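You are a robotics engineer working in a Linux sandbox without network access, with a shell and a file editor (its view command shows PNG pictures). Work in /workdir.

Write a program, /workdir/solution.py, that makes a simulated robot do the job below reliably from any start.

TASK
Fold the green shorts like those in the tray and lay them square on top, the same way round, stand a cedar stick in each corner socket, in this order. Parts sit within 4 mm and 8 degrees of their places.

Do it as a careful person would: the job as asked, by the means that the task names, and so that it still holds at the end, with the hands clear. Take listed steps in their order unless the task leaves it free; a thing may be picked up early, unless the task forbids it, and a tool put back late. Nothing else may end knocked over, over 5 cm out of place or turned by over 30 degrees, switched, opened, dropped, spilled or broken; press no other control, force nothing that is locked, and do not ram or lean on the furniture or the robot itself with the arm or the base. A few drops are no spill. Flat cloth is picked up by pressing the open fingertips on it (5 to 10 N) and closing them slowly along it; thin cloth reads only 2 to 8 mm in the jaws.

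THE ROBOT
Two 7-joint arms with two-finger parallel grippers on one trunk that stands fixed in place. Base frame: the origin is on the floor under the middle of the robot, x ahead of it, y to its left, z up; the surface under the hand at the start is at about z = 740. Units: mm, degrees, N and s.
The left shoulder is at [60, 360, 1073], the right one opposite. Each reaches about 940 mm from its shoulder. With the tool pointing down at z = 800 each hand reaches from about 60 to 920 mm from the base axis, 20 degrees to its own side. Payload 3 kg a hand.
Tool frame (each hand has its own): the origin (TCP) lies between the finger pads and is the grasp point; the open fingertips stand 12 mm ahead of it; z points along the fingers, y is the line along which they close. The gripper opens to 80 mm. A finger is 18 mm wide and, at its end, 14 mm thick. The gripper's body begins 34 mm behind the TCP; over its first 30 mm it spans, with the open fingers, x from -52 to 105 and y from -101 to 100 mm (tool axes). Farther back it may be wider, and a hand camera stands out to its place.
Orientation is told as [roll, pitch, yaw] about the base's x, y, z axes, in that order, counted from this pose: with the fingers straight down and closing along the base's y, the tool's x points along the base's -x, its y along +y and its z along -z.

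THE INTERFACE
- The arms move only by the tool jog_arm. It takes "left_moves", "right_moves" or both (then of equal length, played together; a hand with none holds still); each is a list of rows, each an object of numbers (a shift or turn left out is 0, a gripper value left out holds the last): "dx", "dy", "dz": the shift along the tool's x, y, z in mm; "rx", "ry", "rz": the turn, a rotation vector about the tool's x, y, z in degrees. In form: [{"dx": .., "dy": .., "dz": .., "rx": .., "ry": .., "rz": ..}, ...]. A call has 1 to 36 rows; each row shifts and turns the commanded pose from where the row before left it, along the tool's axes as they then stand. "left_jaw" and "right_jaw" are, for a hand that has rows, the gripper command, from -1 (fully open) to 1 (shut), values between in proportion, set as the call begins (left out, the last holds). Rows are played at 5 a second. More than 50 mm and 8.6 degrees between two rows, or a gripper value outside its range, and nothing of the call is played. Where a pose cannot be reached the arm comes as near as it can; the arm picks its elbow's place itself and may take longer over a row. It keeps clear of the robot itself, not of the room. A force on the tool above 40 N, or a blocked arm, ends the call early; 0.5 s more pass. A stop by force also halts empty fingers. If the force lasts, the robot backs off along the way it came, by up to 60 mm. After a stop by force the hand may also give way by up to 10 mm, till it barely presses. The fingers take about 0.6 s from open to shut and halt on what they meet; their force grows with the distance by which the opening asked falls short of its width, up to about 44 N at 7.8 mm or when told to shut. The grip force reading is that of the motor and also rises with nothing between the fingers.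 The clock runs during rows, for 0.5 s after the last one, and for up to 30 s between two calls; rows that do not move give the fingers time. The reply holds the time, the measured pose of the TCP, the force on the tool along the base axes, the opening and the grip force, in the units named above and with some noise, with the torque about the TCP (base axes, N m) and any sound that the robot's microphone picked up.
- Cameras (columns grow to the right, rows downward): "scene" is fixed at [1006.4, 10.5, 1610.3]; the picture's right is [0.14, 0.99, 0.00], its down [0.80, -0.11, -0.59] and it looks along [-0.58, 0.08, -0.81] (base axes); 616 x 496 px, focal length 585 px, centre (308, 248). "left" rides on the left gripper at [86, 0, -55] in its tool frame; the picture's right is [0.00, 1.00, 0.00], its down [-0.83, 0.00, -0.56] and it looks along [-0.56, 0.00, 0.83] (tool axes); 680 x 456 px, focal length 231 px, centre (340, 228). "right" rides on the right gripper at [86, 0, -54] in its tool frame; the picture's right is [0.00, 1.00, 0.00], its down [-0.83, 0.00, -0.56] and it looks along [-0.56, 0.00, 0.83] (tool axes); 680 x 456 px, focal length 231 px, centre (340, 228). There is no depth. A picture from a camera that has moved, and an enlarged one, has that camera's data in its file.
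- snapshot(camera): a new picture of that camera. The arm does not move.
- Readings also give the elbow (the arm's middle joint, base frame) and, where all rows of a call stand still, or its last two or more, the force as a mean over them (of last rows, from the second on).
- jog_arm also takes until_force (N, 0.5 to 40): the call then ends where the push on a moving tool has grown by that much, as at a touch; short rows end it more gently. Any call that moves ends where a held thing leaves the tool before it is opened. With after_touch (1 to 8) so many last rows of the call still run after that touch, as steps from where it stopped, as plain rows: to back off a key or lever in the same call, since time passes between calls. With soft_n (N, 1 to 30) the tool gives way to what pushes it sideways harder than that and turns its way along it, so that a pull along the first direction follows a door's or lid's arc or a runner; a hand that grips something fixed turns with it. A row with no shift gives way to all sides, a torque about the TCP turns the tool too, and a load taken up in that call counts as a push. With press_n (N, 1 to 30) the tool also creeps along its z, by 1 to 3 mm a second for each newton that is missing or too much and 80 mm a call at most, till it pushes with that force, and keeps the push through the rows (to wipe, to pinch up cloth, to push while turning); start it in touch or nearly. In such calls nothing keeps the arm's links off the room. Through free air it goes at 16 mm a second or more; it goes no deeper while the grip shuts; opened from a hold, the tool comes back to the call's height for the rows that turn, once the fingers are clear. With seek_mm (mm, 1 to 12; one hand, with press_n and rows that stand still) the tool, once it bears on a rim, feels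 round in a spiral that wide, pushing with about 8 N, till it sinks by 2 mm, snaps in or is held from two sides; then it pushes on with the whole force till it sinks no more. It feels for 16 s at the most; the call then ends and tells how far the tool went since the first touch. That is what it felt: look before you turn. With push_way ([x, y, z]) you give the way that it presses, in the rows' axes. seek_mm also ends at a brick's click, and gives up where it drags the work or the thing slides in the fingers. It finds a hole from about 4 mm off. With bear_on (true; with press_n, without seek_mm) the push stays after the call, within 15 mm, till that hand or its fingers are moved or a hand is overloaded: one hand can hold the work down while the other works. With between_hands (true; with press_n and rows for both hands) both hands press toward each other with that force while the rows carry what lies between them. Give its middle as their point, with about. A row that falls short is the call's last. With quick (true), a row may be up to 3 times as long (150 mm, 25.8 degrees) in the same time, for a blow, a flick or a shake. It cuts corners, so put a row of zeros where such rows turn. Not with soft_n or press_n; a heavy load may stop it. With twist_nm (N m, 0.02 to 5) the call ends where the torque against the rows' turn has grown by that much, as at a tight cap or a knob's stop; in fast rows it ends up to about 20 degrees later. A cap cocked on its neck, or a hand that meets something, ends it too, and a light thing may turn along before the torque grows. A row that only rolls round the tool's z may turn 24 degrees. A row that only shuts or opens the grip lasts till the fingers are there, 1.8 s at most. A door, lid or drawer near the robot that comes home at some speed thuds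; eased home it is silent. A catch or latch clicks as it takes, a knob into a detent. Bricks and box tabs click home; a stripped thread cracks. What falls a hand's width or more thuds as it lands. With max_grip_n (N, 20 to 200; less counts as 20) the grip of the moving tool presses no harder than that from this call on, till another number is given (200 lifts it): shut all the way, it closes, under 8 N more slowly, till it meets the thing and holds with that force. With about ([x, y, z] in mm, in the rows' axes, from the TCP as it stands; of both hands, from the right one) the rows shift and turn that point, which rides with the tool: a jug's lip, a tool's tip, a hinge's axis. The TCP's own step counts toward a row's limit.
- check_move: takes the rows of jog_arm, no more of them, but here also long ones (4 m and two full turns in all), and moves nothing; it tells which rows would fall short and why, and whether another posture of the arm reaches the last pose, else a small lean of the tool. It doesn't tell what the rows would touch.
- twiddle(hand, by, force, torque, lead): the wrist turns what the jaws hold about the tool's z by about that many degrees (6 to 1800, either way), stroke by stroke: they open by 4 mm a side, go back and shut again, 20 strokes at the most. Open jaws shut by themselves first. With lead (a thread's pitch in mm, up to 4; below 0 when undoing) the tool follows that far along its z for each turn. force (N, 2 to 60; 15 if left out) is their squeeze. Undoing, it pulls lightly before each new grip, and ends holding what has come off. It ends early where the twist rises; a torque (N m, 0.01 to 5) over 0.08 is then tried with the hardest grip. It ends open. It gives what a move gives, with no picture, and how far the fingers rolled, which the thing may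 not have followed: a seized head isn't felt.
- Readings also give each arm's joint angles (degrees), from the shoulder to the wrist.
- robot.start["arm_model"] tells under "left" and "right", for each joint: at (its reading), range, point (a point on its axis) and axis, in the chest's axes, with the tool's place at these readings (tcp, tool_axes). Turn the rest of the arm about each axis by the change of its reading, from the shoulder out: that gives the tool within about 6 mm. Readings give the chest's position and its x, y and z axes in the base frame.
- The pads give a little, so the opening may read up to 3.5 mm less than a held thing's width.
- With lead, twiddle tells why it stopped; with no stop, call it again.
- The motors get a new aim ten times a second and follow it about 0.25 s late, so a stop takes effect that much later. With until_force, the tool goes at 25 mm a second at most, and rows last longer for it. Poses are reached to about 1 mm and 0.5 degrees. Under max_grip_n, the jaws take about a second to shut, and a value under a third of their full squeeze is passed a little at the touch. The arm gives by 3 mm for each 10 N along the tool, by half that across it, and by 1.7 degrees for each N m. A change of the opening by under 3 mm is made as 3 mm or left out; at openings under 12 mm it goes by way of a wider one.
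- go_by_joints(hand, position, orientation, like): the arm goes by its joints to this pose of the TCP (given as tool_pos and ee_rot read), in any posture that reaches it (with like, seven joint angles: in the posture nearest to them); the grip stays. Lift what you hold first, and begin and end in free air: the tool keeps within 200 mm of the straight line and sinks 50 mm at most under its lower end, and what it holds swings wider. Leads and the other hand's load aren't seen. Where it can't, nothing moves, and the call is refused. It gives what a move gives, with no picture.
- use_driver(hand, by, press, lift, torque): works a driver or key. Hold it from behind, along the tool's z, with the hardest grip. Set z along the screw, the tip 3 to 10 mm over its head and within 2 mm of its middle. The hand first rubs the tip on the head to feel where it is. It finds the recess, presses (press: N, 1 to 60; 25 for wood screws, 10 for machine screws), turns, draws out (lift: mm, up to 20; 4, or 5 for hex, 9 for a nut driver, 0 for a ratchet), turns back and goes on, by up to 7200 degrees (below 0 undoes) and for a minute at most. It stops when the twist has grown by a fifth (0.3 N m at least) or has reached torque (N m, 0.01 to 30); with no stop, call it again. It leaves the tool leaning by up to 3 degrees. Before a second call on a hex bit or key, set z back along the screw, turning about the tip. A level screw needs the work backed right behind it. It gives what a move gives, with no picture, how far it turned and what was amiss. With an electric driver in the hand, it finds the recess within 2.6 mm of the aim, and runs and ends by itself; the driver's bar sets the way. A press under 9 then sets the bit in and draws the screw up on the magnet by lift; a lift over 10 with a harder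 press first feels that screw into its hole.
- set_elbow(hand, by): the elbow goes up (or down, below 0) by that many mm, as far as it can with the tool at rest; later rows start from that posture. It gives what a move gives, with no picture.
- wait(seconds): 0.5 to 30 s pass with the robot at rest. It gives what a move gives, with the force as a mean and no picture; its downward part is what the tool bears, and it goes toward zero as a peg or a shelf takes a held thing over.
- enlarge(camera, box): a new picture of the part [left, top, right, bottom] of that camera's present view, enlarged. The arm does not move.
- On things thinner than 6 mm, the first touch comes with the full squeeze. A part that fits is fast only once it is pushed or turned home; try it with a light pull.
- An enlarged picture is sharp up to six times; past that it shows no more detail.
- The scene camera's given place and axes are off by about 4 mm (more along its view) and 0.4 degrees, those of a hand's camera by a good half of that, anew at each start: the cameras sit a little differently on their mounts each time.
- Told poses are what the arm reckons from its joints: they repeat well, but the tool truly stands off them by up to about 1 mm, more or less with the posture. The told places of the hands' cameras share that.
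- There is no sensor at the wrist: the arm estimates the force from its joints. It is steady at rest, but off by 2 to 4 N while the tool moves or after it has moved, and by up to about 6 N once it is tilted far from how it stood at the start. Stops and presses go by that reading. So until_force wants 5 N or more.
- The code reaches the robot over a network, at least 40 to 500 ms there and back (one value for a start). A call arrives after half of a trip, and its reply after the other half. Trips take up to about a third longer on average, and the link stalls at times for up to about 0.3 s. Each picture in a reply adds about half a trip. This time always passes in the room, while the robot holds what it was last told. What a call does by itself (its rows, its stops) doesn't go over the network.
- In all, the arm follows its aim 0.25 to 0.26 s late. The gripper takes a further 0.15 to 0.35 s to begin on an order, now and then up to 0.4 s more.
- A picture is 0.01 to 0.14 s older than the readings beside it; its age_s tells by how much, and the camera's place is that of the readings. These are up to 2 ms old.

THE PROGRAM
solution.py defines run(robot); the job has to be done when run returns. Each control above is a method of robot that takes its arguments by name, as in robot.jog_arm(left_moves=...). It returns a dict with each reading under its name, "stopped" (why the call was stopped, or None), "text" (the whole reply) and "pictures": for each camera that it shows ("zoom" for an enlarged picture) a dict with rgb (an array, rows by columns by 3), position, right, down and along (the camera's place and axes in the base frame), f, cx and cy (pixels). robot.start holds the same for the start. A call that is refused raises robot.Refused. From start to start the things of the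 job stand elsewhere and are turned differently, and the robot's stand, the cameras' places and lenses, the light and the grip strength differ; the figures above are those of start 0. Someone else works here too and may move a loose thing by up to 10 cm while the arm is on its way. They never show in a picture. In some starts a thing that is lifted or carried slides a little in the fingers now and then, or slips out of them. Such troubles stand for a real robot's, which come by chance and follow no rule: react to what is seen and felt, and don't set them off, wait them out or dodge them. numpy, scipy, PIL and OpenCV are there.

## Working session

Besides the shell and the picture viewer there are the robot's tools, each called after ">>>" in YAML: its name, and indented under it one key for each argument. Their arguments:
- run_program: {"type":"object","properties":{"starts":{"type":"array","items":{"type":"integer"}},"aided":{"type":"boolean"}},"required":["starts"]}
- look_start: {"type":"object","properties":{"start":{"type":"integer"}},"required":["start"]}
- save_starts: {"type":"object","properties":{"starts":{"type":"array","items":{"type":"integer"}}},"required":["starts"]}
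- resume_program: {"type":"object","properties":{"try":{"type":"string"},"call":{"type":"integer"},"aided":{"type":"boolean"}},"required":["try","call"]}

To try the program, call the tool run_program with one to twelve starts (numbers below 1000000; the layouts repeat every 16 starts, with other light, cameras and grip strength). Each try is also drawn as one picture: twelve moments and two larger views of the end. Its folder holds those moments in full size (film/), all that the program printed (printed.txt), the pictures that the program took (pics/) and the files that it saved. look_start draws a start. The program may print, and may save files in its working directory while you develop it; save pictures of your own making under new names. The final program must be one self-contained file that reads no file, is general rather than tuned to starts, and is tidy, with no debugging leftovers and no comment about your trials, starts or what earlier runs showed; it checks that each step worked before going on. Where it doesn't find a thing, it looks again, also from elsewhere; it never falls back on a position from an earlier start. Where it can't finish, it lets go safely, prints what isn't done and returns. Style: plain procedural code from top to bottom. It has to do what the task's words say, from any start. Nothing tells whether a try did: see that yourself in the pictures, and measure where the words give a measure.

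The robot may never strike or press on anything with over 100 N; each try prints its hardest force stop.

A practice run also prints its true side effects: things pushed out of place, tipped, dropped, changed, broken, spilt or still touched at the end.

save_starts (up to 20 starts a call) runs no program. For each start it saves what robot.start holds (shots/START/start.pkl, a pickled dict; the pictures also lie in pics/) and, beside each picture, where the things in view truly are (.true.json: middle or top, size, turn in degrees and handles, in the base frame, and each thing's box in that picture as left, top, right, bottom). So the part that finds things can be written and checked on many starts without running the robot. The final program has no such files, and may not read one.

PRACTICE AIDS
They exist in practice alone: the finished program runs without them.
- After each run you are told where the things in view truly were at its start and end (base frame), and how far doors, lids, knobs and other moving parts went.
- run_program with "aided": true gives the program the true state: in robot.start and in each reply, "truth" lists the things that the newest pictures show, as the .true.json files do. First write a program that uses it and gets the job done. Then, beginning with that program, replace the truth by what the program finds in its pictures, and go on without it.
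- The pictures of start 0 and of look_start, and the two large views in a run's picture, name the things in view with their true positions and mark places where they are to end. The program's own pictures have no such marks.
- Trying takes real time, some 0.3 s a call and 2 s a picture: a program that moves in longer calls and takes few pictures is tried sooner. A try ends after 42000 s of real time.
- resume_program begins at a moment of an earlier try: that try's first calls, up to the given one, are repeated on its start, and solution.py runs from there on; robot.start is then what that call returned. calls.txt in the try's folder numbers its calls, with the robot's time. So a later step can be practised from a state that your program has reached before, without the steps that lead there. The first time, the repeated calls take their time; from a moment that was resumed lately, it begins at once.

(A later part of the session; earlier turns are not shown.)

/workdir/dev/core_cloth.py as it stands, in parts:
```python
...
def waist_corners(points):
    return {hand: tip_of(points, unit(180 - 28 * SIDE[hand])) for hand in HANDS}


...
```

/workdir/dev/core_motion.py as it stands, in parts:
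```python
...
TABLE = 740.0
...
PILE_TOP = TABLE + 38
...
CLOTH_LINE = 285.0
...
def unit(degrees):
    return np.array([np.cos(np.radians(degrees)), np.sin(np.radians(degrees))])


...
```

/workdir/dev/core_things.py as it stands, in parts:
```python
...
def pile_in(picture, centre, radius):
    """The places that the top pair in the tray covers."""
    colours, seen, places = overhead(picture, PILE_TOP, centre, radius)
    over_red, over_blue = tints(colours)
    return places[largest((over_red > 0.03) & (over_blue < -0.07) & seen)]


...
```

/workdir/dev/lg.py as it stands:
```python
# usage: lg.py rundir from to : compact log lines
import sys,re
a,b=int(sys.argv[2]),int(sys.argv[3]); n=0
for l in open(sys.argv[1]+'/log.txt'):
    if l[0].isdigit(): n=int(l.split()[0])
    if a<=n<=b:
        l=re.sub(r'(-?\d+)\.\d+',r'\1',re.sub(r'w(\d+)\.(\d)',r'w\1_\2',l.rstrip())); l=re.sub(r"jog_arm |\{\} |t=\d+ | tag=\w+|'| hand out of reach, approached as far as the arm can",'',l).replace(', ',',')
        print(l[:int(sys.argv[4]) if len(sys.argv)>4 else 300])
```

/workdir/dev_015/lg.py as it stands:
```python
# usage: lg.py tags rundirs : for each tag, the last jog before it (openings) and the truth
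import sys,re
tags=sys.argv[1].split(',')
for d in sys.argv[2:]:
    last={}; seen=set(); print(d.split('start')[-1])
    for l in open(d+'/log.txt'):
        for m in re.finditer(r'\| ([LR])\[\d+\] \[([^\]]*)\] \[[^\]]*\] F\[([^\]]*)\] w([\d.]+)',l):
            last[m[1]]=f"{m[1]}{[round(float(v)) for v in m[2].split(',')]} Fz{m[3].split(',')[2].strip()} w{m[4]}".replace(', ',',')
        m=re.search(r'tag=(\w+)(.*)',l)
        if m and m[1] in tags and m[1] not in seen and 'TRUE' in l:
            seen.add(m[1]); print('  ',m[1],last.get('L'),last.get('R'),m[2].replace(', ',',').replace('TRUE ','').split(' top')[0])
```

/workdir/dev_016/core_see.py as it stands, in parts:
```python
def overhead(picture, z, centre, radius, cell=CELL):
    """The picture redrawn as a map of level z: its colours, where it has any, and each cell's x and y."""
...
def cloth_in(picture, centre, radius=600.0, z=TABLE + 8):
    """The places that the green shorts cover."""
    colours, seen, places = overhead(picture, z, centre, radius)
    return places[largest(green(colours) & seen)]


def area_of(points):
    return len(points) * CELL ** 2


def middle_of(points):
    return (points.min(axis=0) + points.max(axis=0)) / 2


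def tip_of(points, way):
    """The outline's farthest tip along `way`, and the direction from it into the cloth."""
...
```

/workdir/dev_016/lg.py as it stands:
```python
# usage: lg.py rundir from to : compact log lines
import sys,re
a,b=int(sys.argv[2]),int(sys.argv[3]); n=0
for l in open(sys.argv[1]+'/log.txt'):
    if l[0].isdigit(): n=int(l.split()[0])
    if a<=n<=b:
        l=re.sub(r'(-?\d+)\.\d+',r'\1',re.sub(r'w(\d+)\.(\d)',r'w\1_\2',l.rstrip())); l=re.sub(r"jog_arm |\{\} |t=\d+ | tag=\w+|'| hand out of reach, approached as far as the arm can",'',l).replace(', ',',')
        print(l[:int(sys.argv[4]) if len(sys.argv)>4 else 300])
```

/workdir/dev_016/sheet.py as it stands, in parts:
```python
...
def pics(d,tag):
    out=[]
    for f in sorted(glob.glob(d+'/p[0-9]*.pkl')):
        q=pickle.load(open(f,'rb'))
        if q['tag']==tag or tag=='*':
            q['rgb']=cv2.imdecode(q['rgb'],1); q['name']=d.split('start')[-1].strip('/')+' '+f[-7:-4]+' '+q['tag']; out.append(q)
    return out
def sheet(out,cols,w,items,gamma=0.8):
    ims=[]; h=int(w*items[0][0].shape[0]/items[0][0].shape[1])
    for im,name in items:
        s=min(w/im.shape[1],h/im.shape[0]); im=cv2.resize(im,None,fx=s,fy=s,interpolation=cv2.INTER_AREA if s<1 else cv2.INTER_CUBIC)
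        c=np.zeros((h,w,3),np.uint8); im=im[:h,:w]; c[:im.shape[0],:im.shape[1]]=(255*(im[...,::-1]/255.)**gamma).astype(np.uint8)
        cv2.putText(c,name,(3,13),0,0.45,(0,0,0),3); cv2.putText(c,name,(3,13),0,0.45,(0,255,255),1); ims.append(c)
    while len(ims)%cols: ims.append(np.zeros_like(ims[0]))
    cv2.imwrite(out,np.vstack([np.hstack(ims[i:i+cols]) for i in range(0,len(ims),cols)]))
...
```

```bash
cd /workdir && cat > tmp/near.py <<'E'
import sys,glob; sys.path.insert(0,'/workdir/dev')
from sheet import *
exec('\n'.join(open('/workdir/dev/'+f).read() for f in ('core_motion.py','core_see.py','core_cloth.py')))
rows=[]
for d in sorted(glob.glob('runs/01[69]_*')):
    for p in pics(d,'spread_shorts'):
        g=[t for t in p['truth'] if 'own_corners' in t][0]; C=np.array(g['own_corners'])[:,:2]
        pts=cloth_in(p,np.array([600,245.]))
        L=p['hands']['left'][:2]; Rr=np.array([L[0],2*CLOTH_LINE-L[1]])
        def w(q): e=np.linalg.norm(C-q,axis=1); return 'HHWW'[e.argmin()]+f'{e.min():.0f}'
        tip,inw=tip_of(pts,unit(180)); c=waist_corners(pts)
        wa=np.linalg.norm(c['left'][0]-c['right'][0]); ok=area_of(pts)>126000 and 300<wa<400
        if not ok: print(d[5:8],p['name'][:6],'hold',w(L),w(Rr),'area',int(area_of(pts)/1000),'wa',int(wa),'| near',w(tip),int(L[0]-tip[0]),int(tip[1]-CLOTH_LINE),'| L',w(c['left'][0]),int(L[0]-c['left'][0][0]),int(c['left'][0][1]-CLOTH_LINE),'R',w(c['right'][0]),int(L[0]-c['right'][0][0]),int(c['right'][0][1]-CLOTH_LINE),'cy',int(pts[:,1].mean()-CLOTH_LINE))
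        else: rows.append([L[0]-c['left'][0][0],c['left'][0][1]-CLOTH_LINE,L[0]-c['right'][0][0],c['right'][0][1]-CLOTH_LINE,pts[:,1].mean()-CLOTH_LINE])
rows=np.array(rows); print(len(rows),rows.min(0).round(),rows.mean(0).round(),rows.max(0).round())
E
python tmp/near.py
```

```text
016 10 130 hold H13 W21 area 94 wa 446 | near W8 214 -54 | L H175 153 200 R W119 137 -246 cy 11
016 10 217 hold H9 H49 area 87 wa 446 | near W116 271 -218 | L H164 138 196 R W116 272 -228 cy -47
016 10 234 hold H10 W41 area 134 wa 188 | near H6 345 -251 | L W29 285 -79 R H11 344 -258 cy -75
016 10 251 hold H10 W20 area 108 wa 202 | near W8 298 -33 | L W36 281 1 R W186 216 -190 cy -32
016 6 247  hold H33 W51 area 150 wa 241 | near H2 320 -227 | L W129 261 1 R H4 319 -233 cy -24
016 8 176  hold H19 W60 area 116 wa 159 | near H9 302 -217 | L W84 257 -68 R H13 301 -221 cy -53
019 13 110 hold H2 H45 area 81 wa 445 | near W54 245 -226 | L H149 128 198 R W51 246 -231 cy -50
019 24 147 hold H9 W35 area 115 wa 194 | near H7 293 -177 | L H181 239 -11 R H17 287 -200 cy -40
019 25 123 hold H20 W43 area 137 wa 242 | near H10 361 -192 | L W126 269 28 R H9 361 -196 cy -38
019 25 187 hold W51 H45 area 145 wa 219 | near H5 396 215 | L H10 397 222 R H212 315 18 cy 78
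019 3 111  hold H16 W69 area 149 wa 18 | near H5 357 -121 | L H12 350 -107 R H7 356 -124 cy -24
019 3 179  hold H24 H9 area 128 wa 92 | near W6 271 -19 | L W9 271 -15 R W83 234 -100 cy -32
019 3 196  hold H24 W55 area 137 wa 208 | near H2 338 -210 | L W90 277 -18 R H10 335 -218 cy -59
019 3 339  hold W13 H52 area 139 wa 174 | near H6 333 229 | L H9 331 243 R W71 284 75 cy 72
019 3 362  hold W11 H50 area 142 wa 184 | near H2 334 216 | L H10 331 228 R W67 277 51 cy 62
019 6 227  hold H7 W59 area 97 wa 697 | near H67 170 -182 | L H123 -61 376 R H36 160 -284 cy -48
019 9 106  hold H21 H38 area 159 wa 273 | near W137 384 4 | L W44 375 164 R W56 377 -109 cy 24
019 9 123  hold H21 H39 area 148 wa 264 | near W148 373 4 | L W58 360 141 R W50 367 -123 cy 5
019 9 140  hold H21 H36 area 149 wa 261 | near W123 377 64 | L W53 366 142 R W58 367 -119 cy 3
019 9 185  hold H30 H47 area 82 wa 416 | near W9 173 -74 | L H215 157 165 R W89 167 -251 cy -12
36 [ 269.   48.  166. -274.  -15.] [ 349.  169.  323. -180.   12.] [ 386.  232.  394. -102.   44.]
```

```bash
cd /workdir && cat > tmp/hem.py <<'E'
import sys,glob,re; sys.path.insert(0,'/workdir/dev')
from sheet import *
exec('\n'.join(open('/workdir/dev/'+f).read() for f in ('core_motion.py','core_see.py','core_things.py','core_cloth.py')))
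I=lambda a:np.round(a).astype(int).tolist()
for d in sorted(glob.glob('runs/'+sys.argv[1]+'_*')):
    out=None
    for p in pics(d,'*'):
        g=[t for t in p['truth'] or [] if 'own_corners' in t]
        if p['tag']=='find_tray':
            o=pile_in(p,np.array([630,-235.]),260)
            if len(o)>15000: out=o; c=middle_of(o)
        if p['tag']=='fold_across':
            R=cloth_in(p,c+[0,160],z=PILE_TOP+7)-c; L=cloth_in(p,c+[0,160],z=TABLE+12)-c; C=np.array(g[0]['own_corners'])[:,:2]-c
            print(d[5:8],p['name'][:6],'S',I(p['hands']['right'][:2]-c),'tipS',I(tip_of(R,unit(-140))[0]),I(tip_of(L,unit(140))[0]),'hem',I(tip_of(R,unit(-60))[0]),I(R[:,1].min()),I(L[:,1].max()),'H',I(C[:2][np.argsort(C[:2,1])]),'N',I(g[0]['neck'][:2]-c))
        if p['tag']=='inspect_fold':
            P=cloth_in(p,c,260,PILE_TOP+12)-c; C=np.array(g[0]['own_corners'])-[*c,778]
            print('      ->',I(P.min(0)),I(P.max(0)),'blue',I(np.ptp(out,axis=0)/2),'H',I(C[:2][np.argsort(C[:2,2])]),'N',I(g[0]['neck'][:2]-c),'top',g[0]['top_z'])
E
python tmp/hem.py 019; python dev/packs.py tmp/a.png 6 320 inspect_fold:0,inspect_fold:1 runs/019_start{1,10,13,14,24,25,27,5,6,9} >/dev/null
```

```text
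019 1 126  S [-130, -98] tipS [-113, -116] [-136, 433] hem [57, -147] -146 470 H [[50, -141], [46, 472]] N [136, 172]
      -> [-138, -162] [140, 158] blue [132, 150] H [[45, -149, 4], [57, -148, 16]] N [138, 156] top 817.0
019 10 201 S [-130, -98] tipS [-117, -107] [-143, 434] hem [59, -153] -154 474 H [[65, -155], [57, 471]] N [115, 167]
      -> [-152, -170] [124, 156] blue [132, 151] H [[12, -171, -1], [65, -157, 7]] N [117, 158] top 817.0
019 12 318 S [-131, -97] tipS [-114, -124] [-139, 426] hem [41, -174] -174 468 H [[37, -159], [57, 462]] N [124, 173]
019 13 154 S [-130, -93] tipS [-111, -117] [-135, 435] hem [52, -160] -160 480 H [[55, -152], [52, 478]] N [142, 174]
      -> [-132, -166] [144, 158] blue [130, 148] H [[16, -170, -3], [53, -159, 12]] N [143, 154] top 814.0
019 14 127 S [-129, -98] tipS [-120, -110] [-141, 439] hem [53, -151] -154 472 H [[58, -136], [63, 458]] N [127, 179]
      -> [-136, -148] [136, 168] blue [133, 150] H [[58, -147, 12], [54, -144, 18]] N [128, 170] top 822.0
019 24 196 S [-132, -98] tipS [-115, -113] [-134, 428] hem [54, -158] -158 472 H [[55, -147], [47, 473]] N [125, 168]
      -> [-142, -170] [134, 154] blue [132, 149] H [[51, -161, 5], [20, -164, 15]] N [125, 156] top 815.0
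019 24 291 S [-132, -97] tipS [-118, -110] [-132, 430] hem [50, -155] -156 472 H [[42, -149], [56, 476]] N [135, 165]
      -> [-140, -164] [138, 156] blue [132, 149] H [[36, -153, 8], [20, -160, 25]] N [136, 159] top 818.0
019 25 298 S [-131, -97] tipS [-109, -129] [-142, 435] hem [37, -160] -162 474 H [[42, -142], [32, 479]] N [122, 170]
      -> [-138, -176] [126, 152] blue [132, 149] H [[35, -149, 6], [12, -173, 12]] N [121, 155] top 818.0
019 27 126 S [-130, -95] tipS [-107, -119] [-129, 437] hem [60, -144] -146 474 H [[53, -145], [56, 472]] N [130, 172]
      -> [-138, -164] [136, 160] blue [134, 150] H [[45, -151, 2], [47, -153, 34]] N [132, 156] top 819.0
019 5 227  S [-130, -98] tipS [-105, -127] [-142, 438] hem [51, -155] -154 484 H [[49, -142], [41, 479]] N [127, 165]
      -> [-140, -160] [140, 164] blue [133, 150] H [[36, -153, 7], [32, -129, 22]] N [128, 161] top 814.0
019 6 345  S [-130, -98] tipS [-111, -119] [-141, 437] hem [49, -160] -160 474 H [[50, -144], [34, 468]] N [124, 169]
      -> [-160, -174] [128, 158] blue [133, 151] H [[-19, -171, 7], [48, -146, 9]] N [124, 158] top 818.0
019 9 310  S [-132, -92] tipS [-109, -117] [-143, 431] hem [51, -159] -158 482 H [[53, -156], [36, 488]] N [121, 170]
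      -> [-134, -164] [130, 162] blue [131, 149] H [[24, -166, 5], [52, -162, 9]] N [119, 162] top 816.0
```

View /workdir/tmp/a.png

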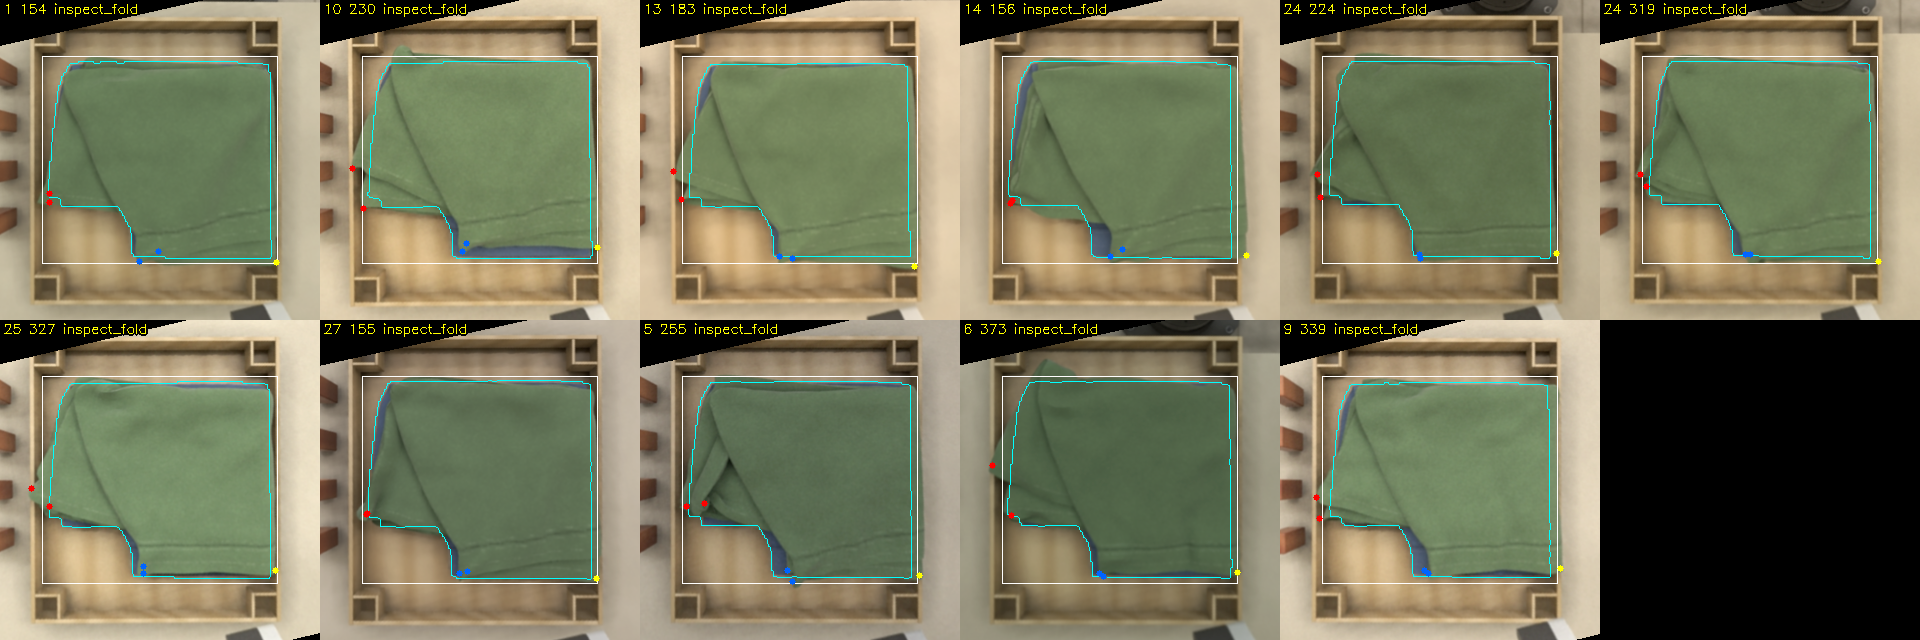

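```bash
cd /workdir && cat > tmp/hem2.py <<'E'
import sys,glob,re; sys.path.insert(0,'/workdir/dev')
from sheet import *
exec('\n'.join(open('/workdir/dev/'+f).read() for f in ('core_motion.py','core_see.py','core_things.py','core_cloth.py')))
I=lambda a:np.round(a).astype(int).tolist()
items=[]
for d in sorted(glob.glob('runs/'+sys.argv[1]+'_*')):
    for p in pics(d,'*'):
        g=[t for t in p['truth'] or [] if 'own_corners' in t]
        if p['tag']=='find_tray':
            o=pile_in(p,np.array([630,-235.]),260)
            if len(o)>15000: c=middle_of(o)
        if p['tag']=='fold_across': k=np.argmax(np.array(g[0]['own_corners'])[:2,1]); print('\n',p['name'][:6],end=' ')
        if p['tag'] in('fold_along','inspect_fold') and g:
            print(I(np.array(g[0]['own_corners'][k])-[*c,778]),end=' ')
            if p['name'].split()[0] in sys.argv[2:]: items.append((overhead(p,795,c+[-40,-60],140,1)[0],p['name']))
sheet('tmp/a.png',6,300,items)
E
python tmp/hem2.py 019 1 10 13 25 6 9
```

```text
 1 126  [63, -126, 14] [57, -149, 15] [57, -148, 16] 
 10 201 [43, -147, 10] [21, -172, 2] [12, -171, -1] 
 12 318 
 13 154 [38, -145, 20] [15, -171, -1] [16, -170, -3] 
 14 127 [53, -135, 14] [54, -143, 19] [54, -144, 18] 
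 24 196 [36, -141, 17] [18, -165, 15] [20, -164, 15] 
 24 291 [41, -135, 19] [19, -161, 25] [20, -160, 25] 
 25 298 [10, -162, 15] [11, -173, 12] [12, -173, 12] 
 27 126 [57, -133, 17] [46, -154, 34] [47, -153, 34] 
 5 227  [33, -124, 14] [30, -128, 24] [32, -129, 22] 
 6 345  [2, -132, 20] [-23, -171, 7] [-19, -171, 7] 
 9 310  [34, -154, 16] [24, -166, 5] [24, -166, 5] 
```

View /workdir/tmp/a.png

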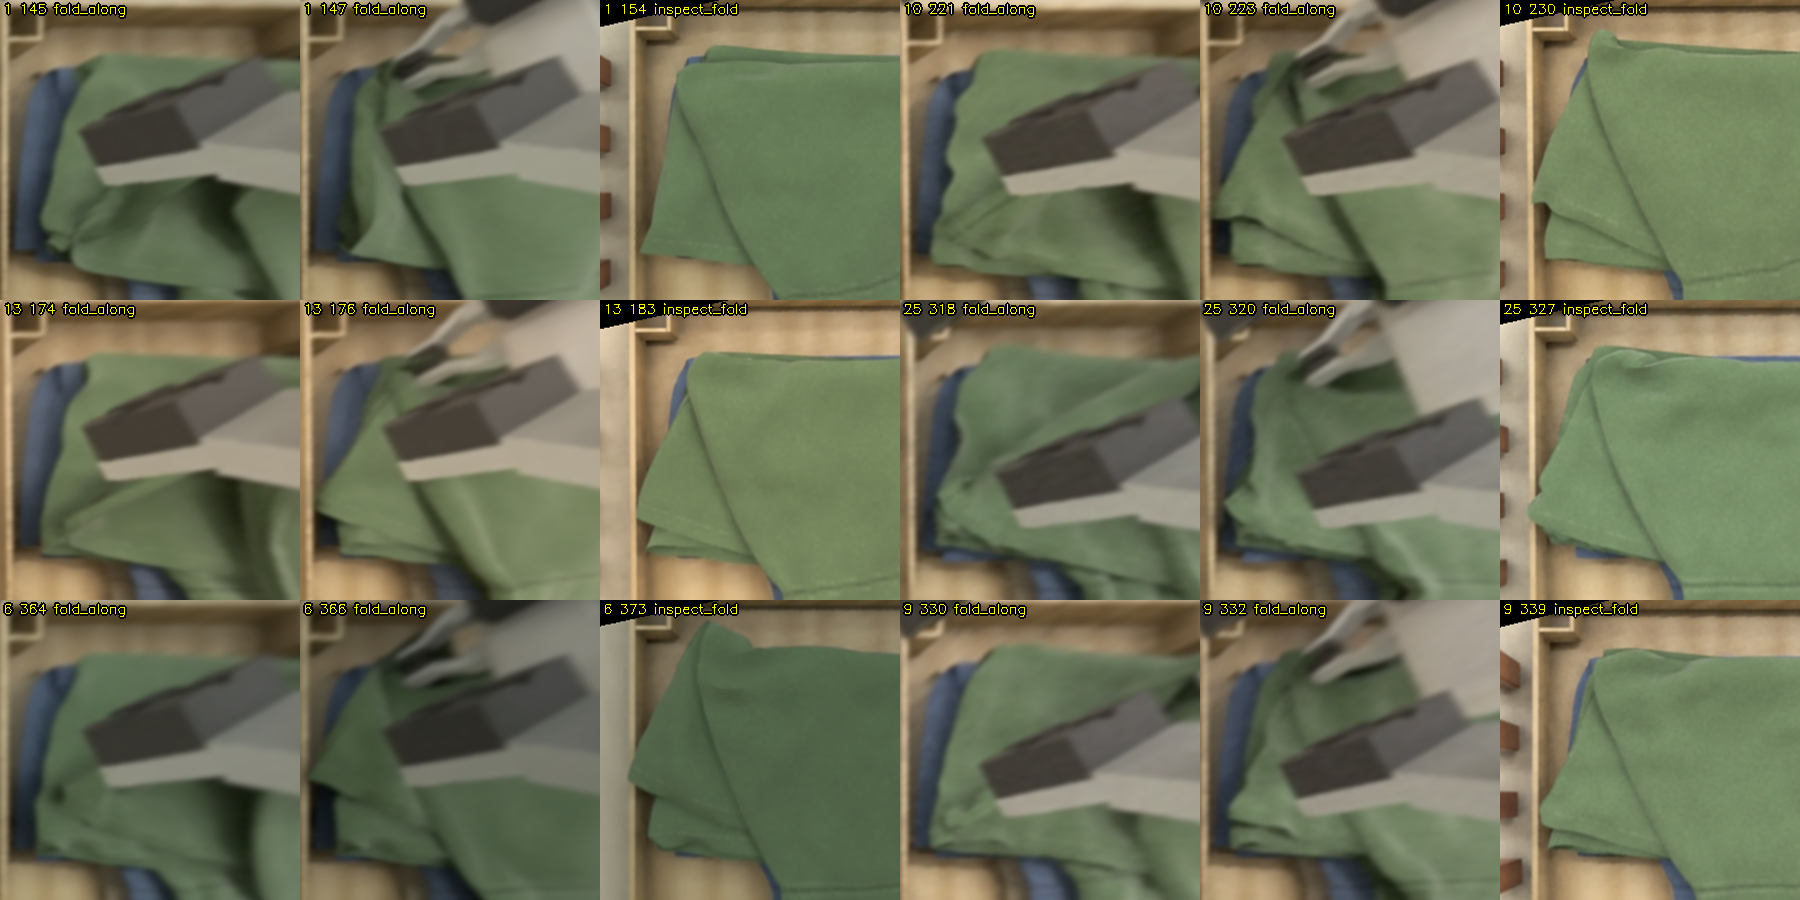

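```bash
cd /workdir && python dev/lg.py runs/019_start14 225 308 170 | grep -v "TRUE" | sed -E 's/q\[[^]]*\]//; s/F\[[^]]*\]//' | tail -62 | head -48; grep -h "<draw_cloth>\|<lay_\|<open_legs>\|<fold_along>" runs/019_start*/log.txt | grep -o "<[a-z_]*>\|short by [0-9]* mm and [0-9]* deg" | grep -B1 short | tr '\n' ' '; python - <<'E'
import sys; sys.path.insert(0,'dev')
from sheet import *
ps=pics('runs/019_start14','*')
sheet('tmp/a.png',4,450,[(p['rgb'],p['name']) for p in ps[-8:]])
E
```

```text
252 <carry_stick> {until_force: 12} | R[17] [749,-441,789] [-0,12,149]  w48_2  STOP stopped in row 13 (right hand): the force on the 
253 <release_stick> {right_jaw: -0} | R[1] [748,-442,789] [-0,12,149]  w66_0 
254 <release_stick> | R[4] [748,-441,863] [-0,12,149]  w66_0 
255 <find_tray> | R[20] [681,-229,1131] [-0,18,12]  w66_0 
# tray [650,-235,-0] [[651,-235,758]]
257 <look_at_stick> | R[9] [783,-441,897] [0,14,-6]  w66_0 
# stick [748,-441,754] -30 0 [([749,-442,754],59)]
# plan 112 28 [748,-441,758,149,10,-6] [735,-522,770,90,-0,-12]
259 <carry_stick> {right_jaw: -0} | R[22] [748,-441,837] [-0,11,149]  w48_2 
260 <carry_stick> {until_force: 12} | R[17] [750,-441,789] [-0,12,149]  w48_2  STOP stopped in row 13 (right hand): the force on the 
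261 <release_stick> {right_jaw: -0} | R[1] [749,-443,789] [0,12,149]  w66_0 
262 <release_stick> | R[4] [749,-442,864] [0,12,149]  w66_2 
263 <find_tray> | R[20] [682,-228,1132] [0,18,11]  w66_2 
# tray [652,-233,0] [[653,-233,758]]
265 <look_at_stick> | R[9] [782,-443,896] [-0,14,-6]  w66_2 
# stick [748,-441,754] 149 0 [([749,-442,754],59)]
# plan 89 28 [748,-441,758,149,10,-6] [735,-522,770,90,-0,-12]
267 <carry_stick> {right_jaw: -0} | R[22] [748,-441,838] [0,12,148]  w48_4 
268 <carry_stick> {until_force: 12} | R[18] [748,-441,789] [-0,12,149]  w48_2  STOP stopped in row 14 (right hand): the force on the 
269 <release_stick> {right_jaw: -0} | R[1] [748,-440,789] [0,12,149]  w66_2 
270 <release_stick> | R[4] [748,-441,864] [0,12,149]  w66_2 
271 <find_tray> | R[20] [683,-226,1132] [0,17,12]  w66_2 
# tray [652,-233,0] [[653,-233,758]]
273 <look_at_stick> | R[9] [782,-443,896] [-0,14,-6]  w66_2 
# stick [748,-441,754] 155 0 [([749,-442,754],59)]
# plan 90 28 [748,-441,758,149,10,-6] [735,-522,770,90,-0,-12]
275 <carry_stick> {right_jaw: -0} | R[22] [747,-441,837] [0,12,148]  w48_2 
276 <carry_stick> {until_force: 12} | R[17] [748,-441,789] [-0,12,149]  w48_4  STOP stopped in row 12 (right hand): the force on the t
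277 <release_stick> {right_jaw: -0} | R[1] [747,-441,789] [-0,12,149]  w66_2 
278 <release_stick> | R[4] [747,-441,865] [-0,12,149]  w66_2 
279 <find_tray> | R[20] [683,-226,1131] [-0,18,11]  w66_2 
# tray [652,-232,0] [[653,-233,758]]
281 <look_at_stick> | R[9] [783,-440,895] [0,14,-6]  w66_2 
# stick [748,-441,754] 149 0 [([749,-442,754],59)]
# plan 87 28 [748,-441,758,149,10,-6] [735,-522,770,90,-0,-12]
283 <carry_stick> {right_jaw: -0} | R[22] [748,-441,838] [0,12,149]  w48_4 
284 <carry_stick> {until_force: 12} | R[18] [748,-440,789] [-0,12,148]  w48_4  STOP stopped in row 14 (right hand): the force on the 
285 <release_stick> {right_jaw: -0} | R[1] [748,-441,789] [-0,12,148]  w66_2 
286 <release_stick> | R[4] [748,-441,863] [-0,12,148]  w66_2 
287 <find_tray> | R[20] [683,-226,1131] [-0,18,12]  w66_2 
# tray [652,-232,0] [[653,-232,758]]
289 <look_at_stick> | R[9] [782,-441,897] [0,14,-6]  w66_2 
# stick [748,-441,754] -30 0 [([749,-442,754],59)]
# plan 84 28 [748,-441,758,149,10,-6] [735,-522,770,90,-0,-12]
291 <carry_stick> {right_jaw: -0} | R[22] [749,-441,837] [0,12,148]  w48_4 
292 <carry_stick> {until_force: 12} | R[17] [747,-441,789] [-0,12,149]  w48_4  STOP stopped in row 12 (right hand): the force on the 
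293 <release_stick> {right_jaw: -0} | R[1] [748,-441,789] [-0,12,149]  w66_2 
294 <release_stick> | R[4] [747,-441,864] [-0,12,149]  w66_2 
```

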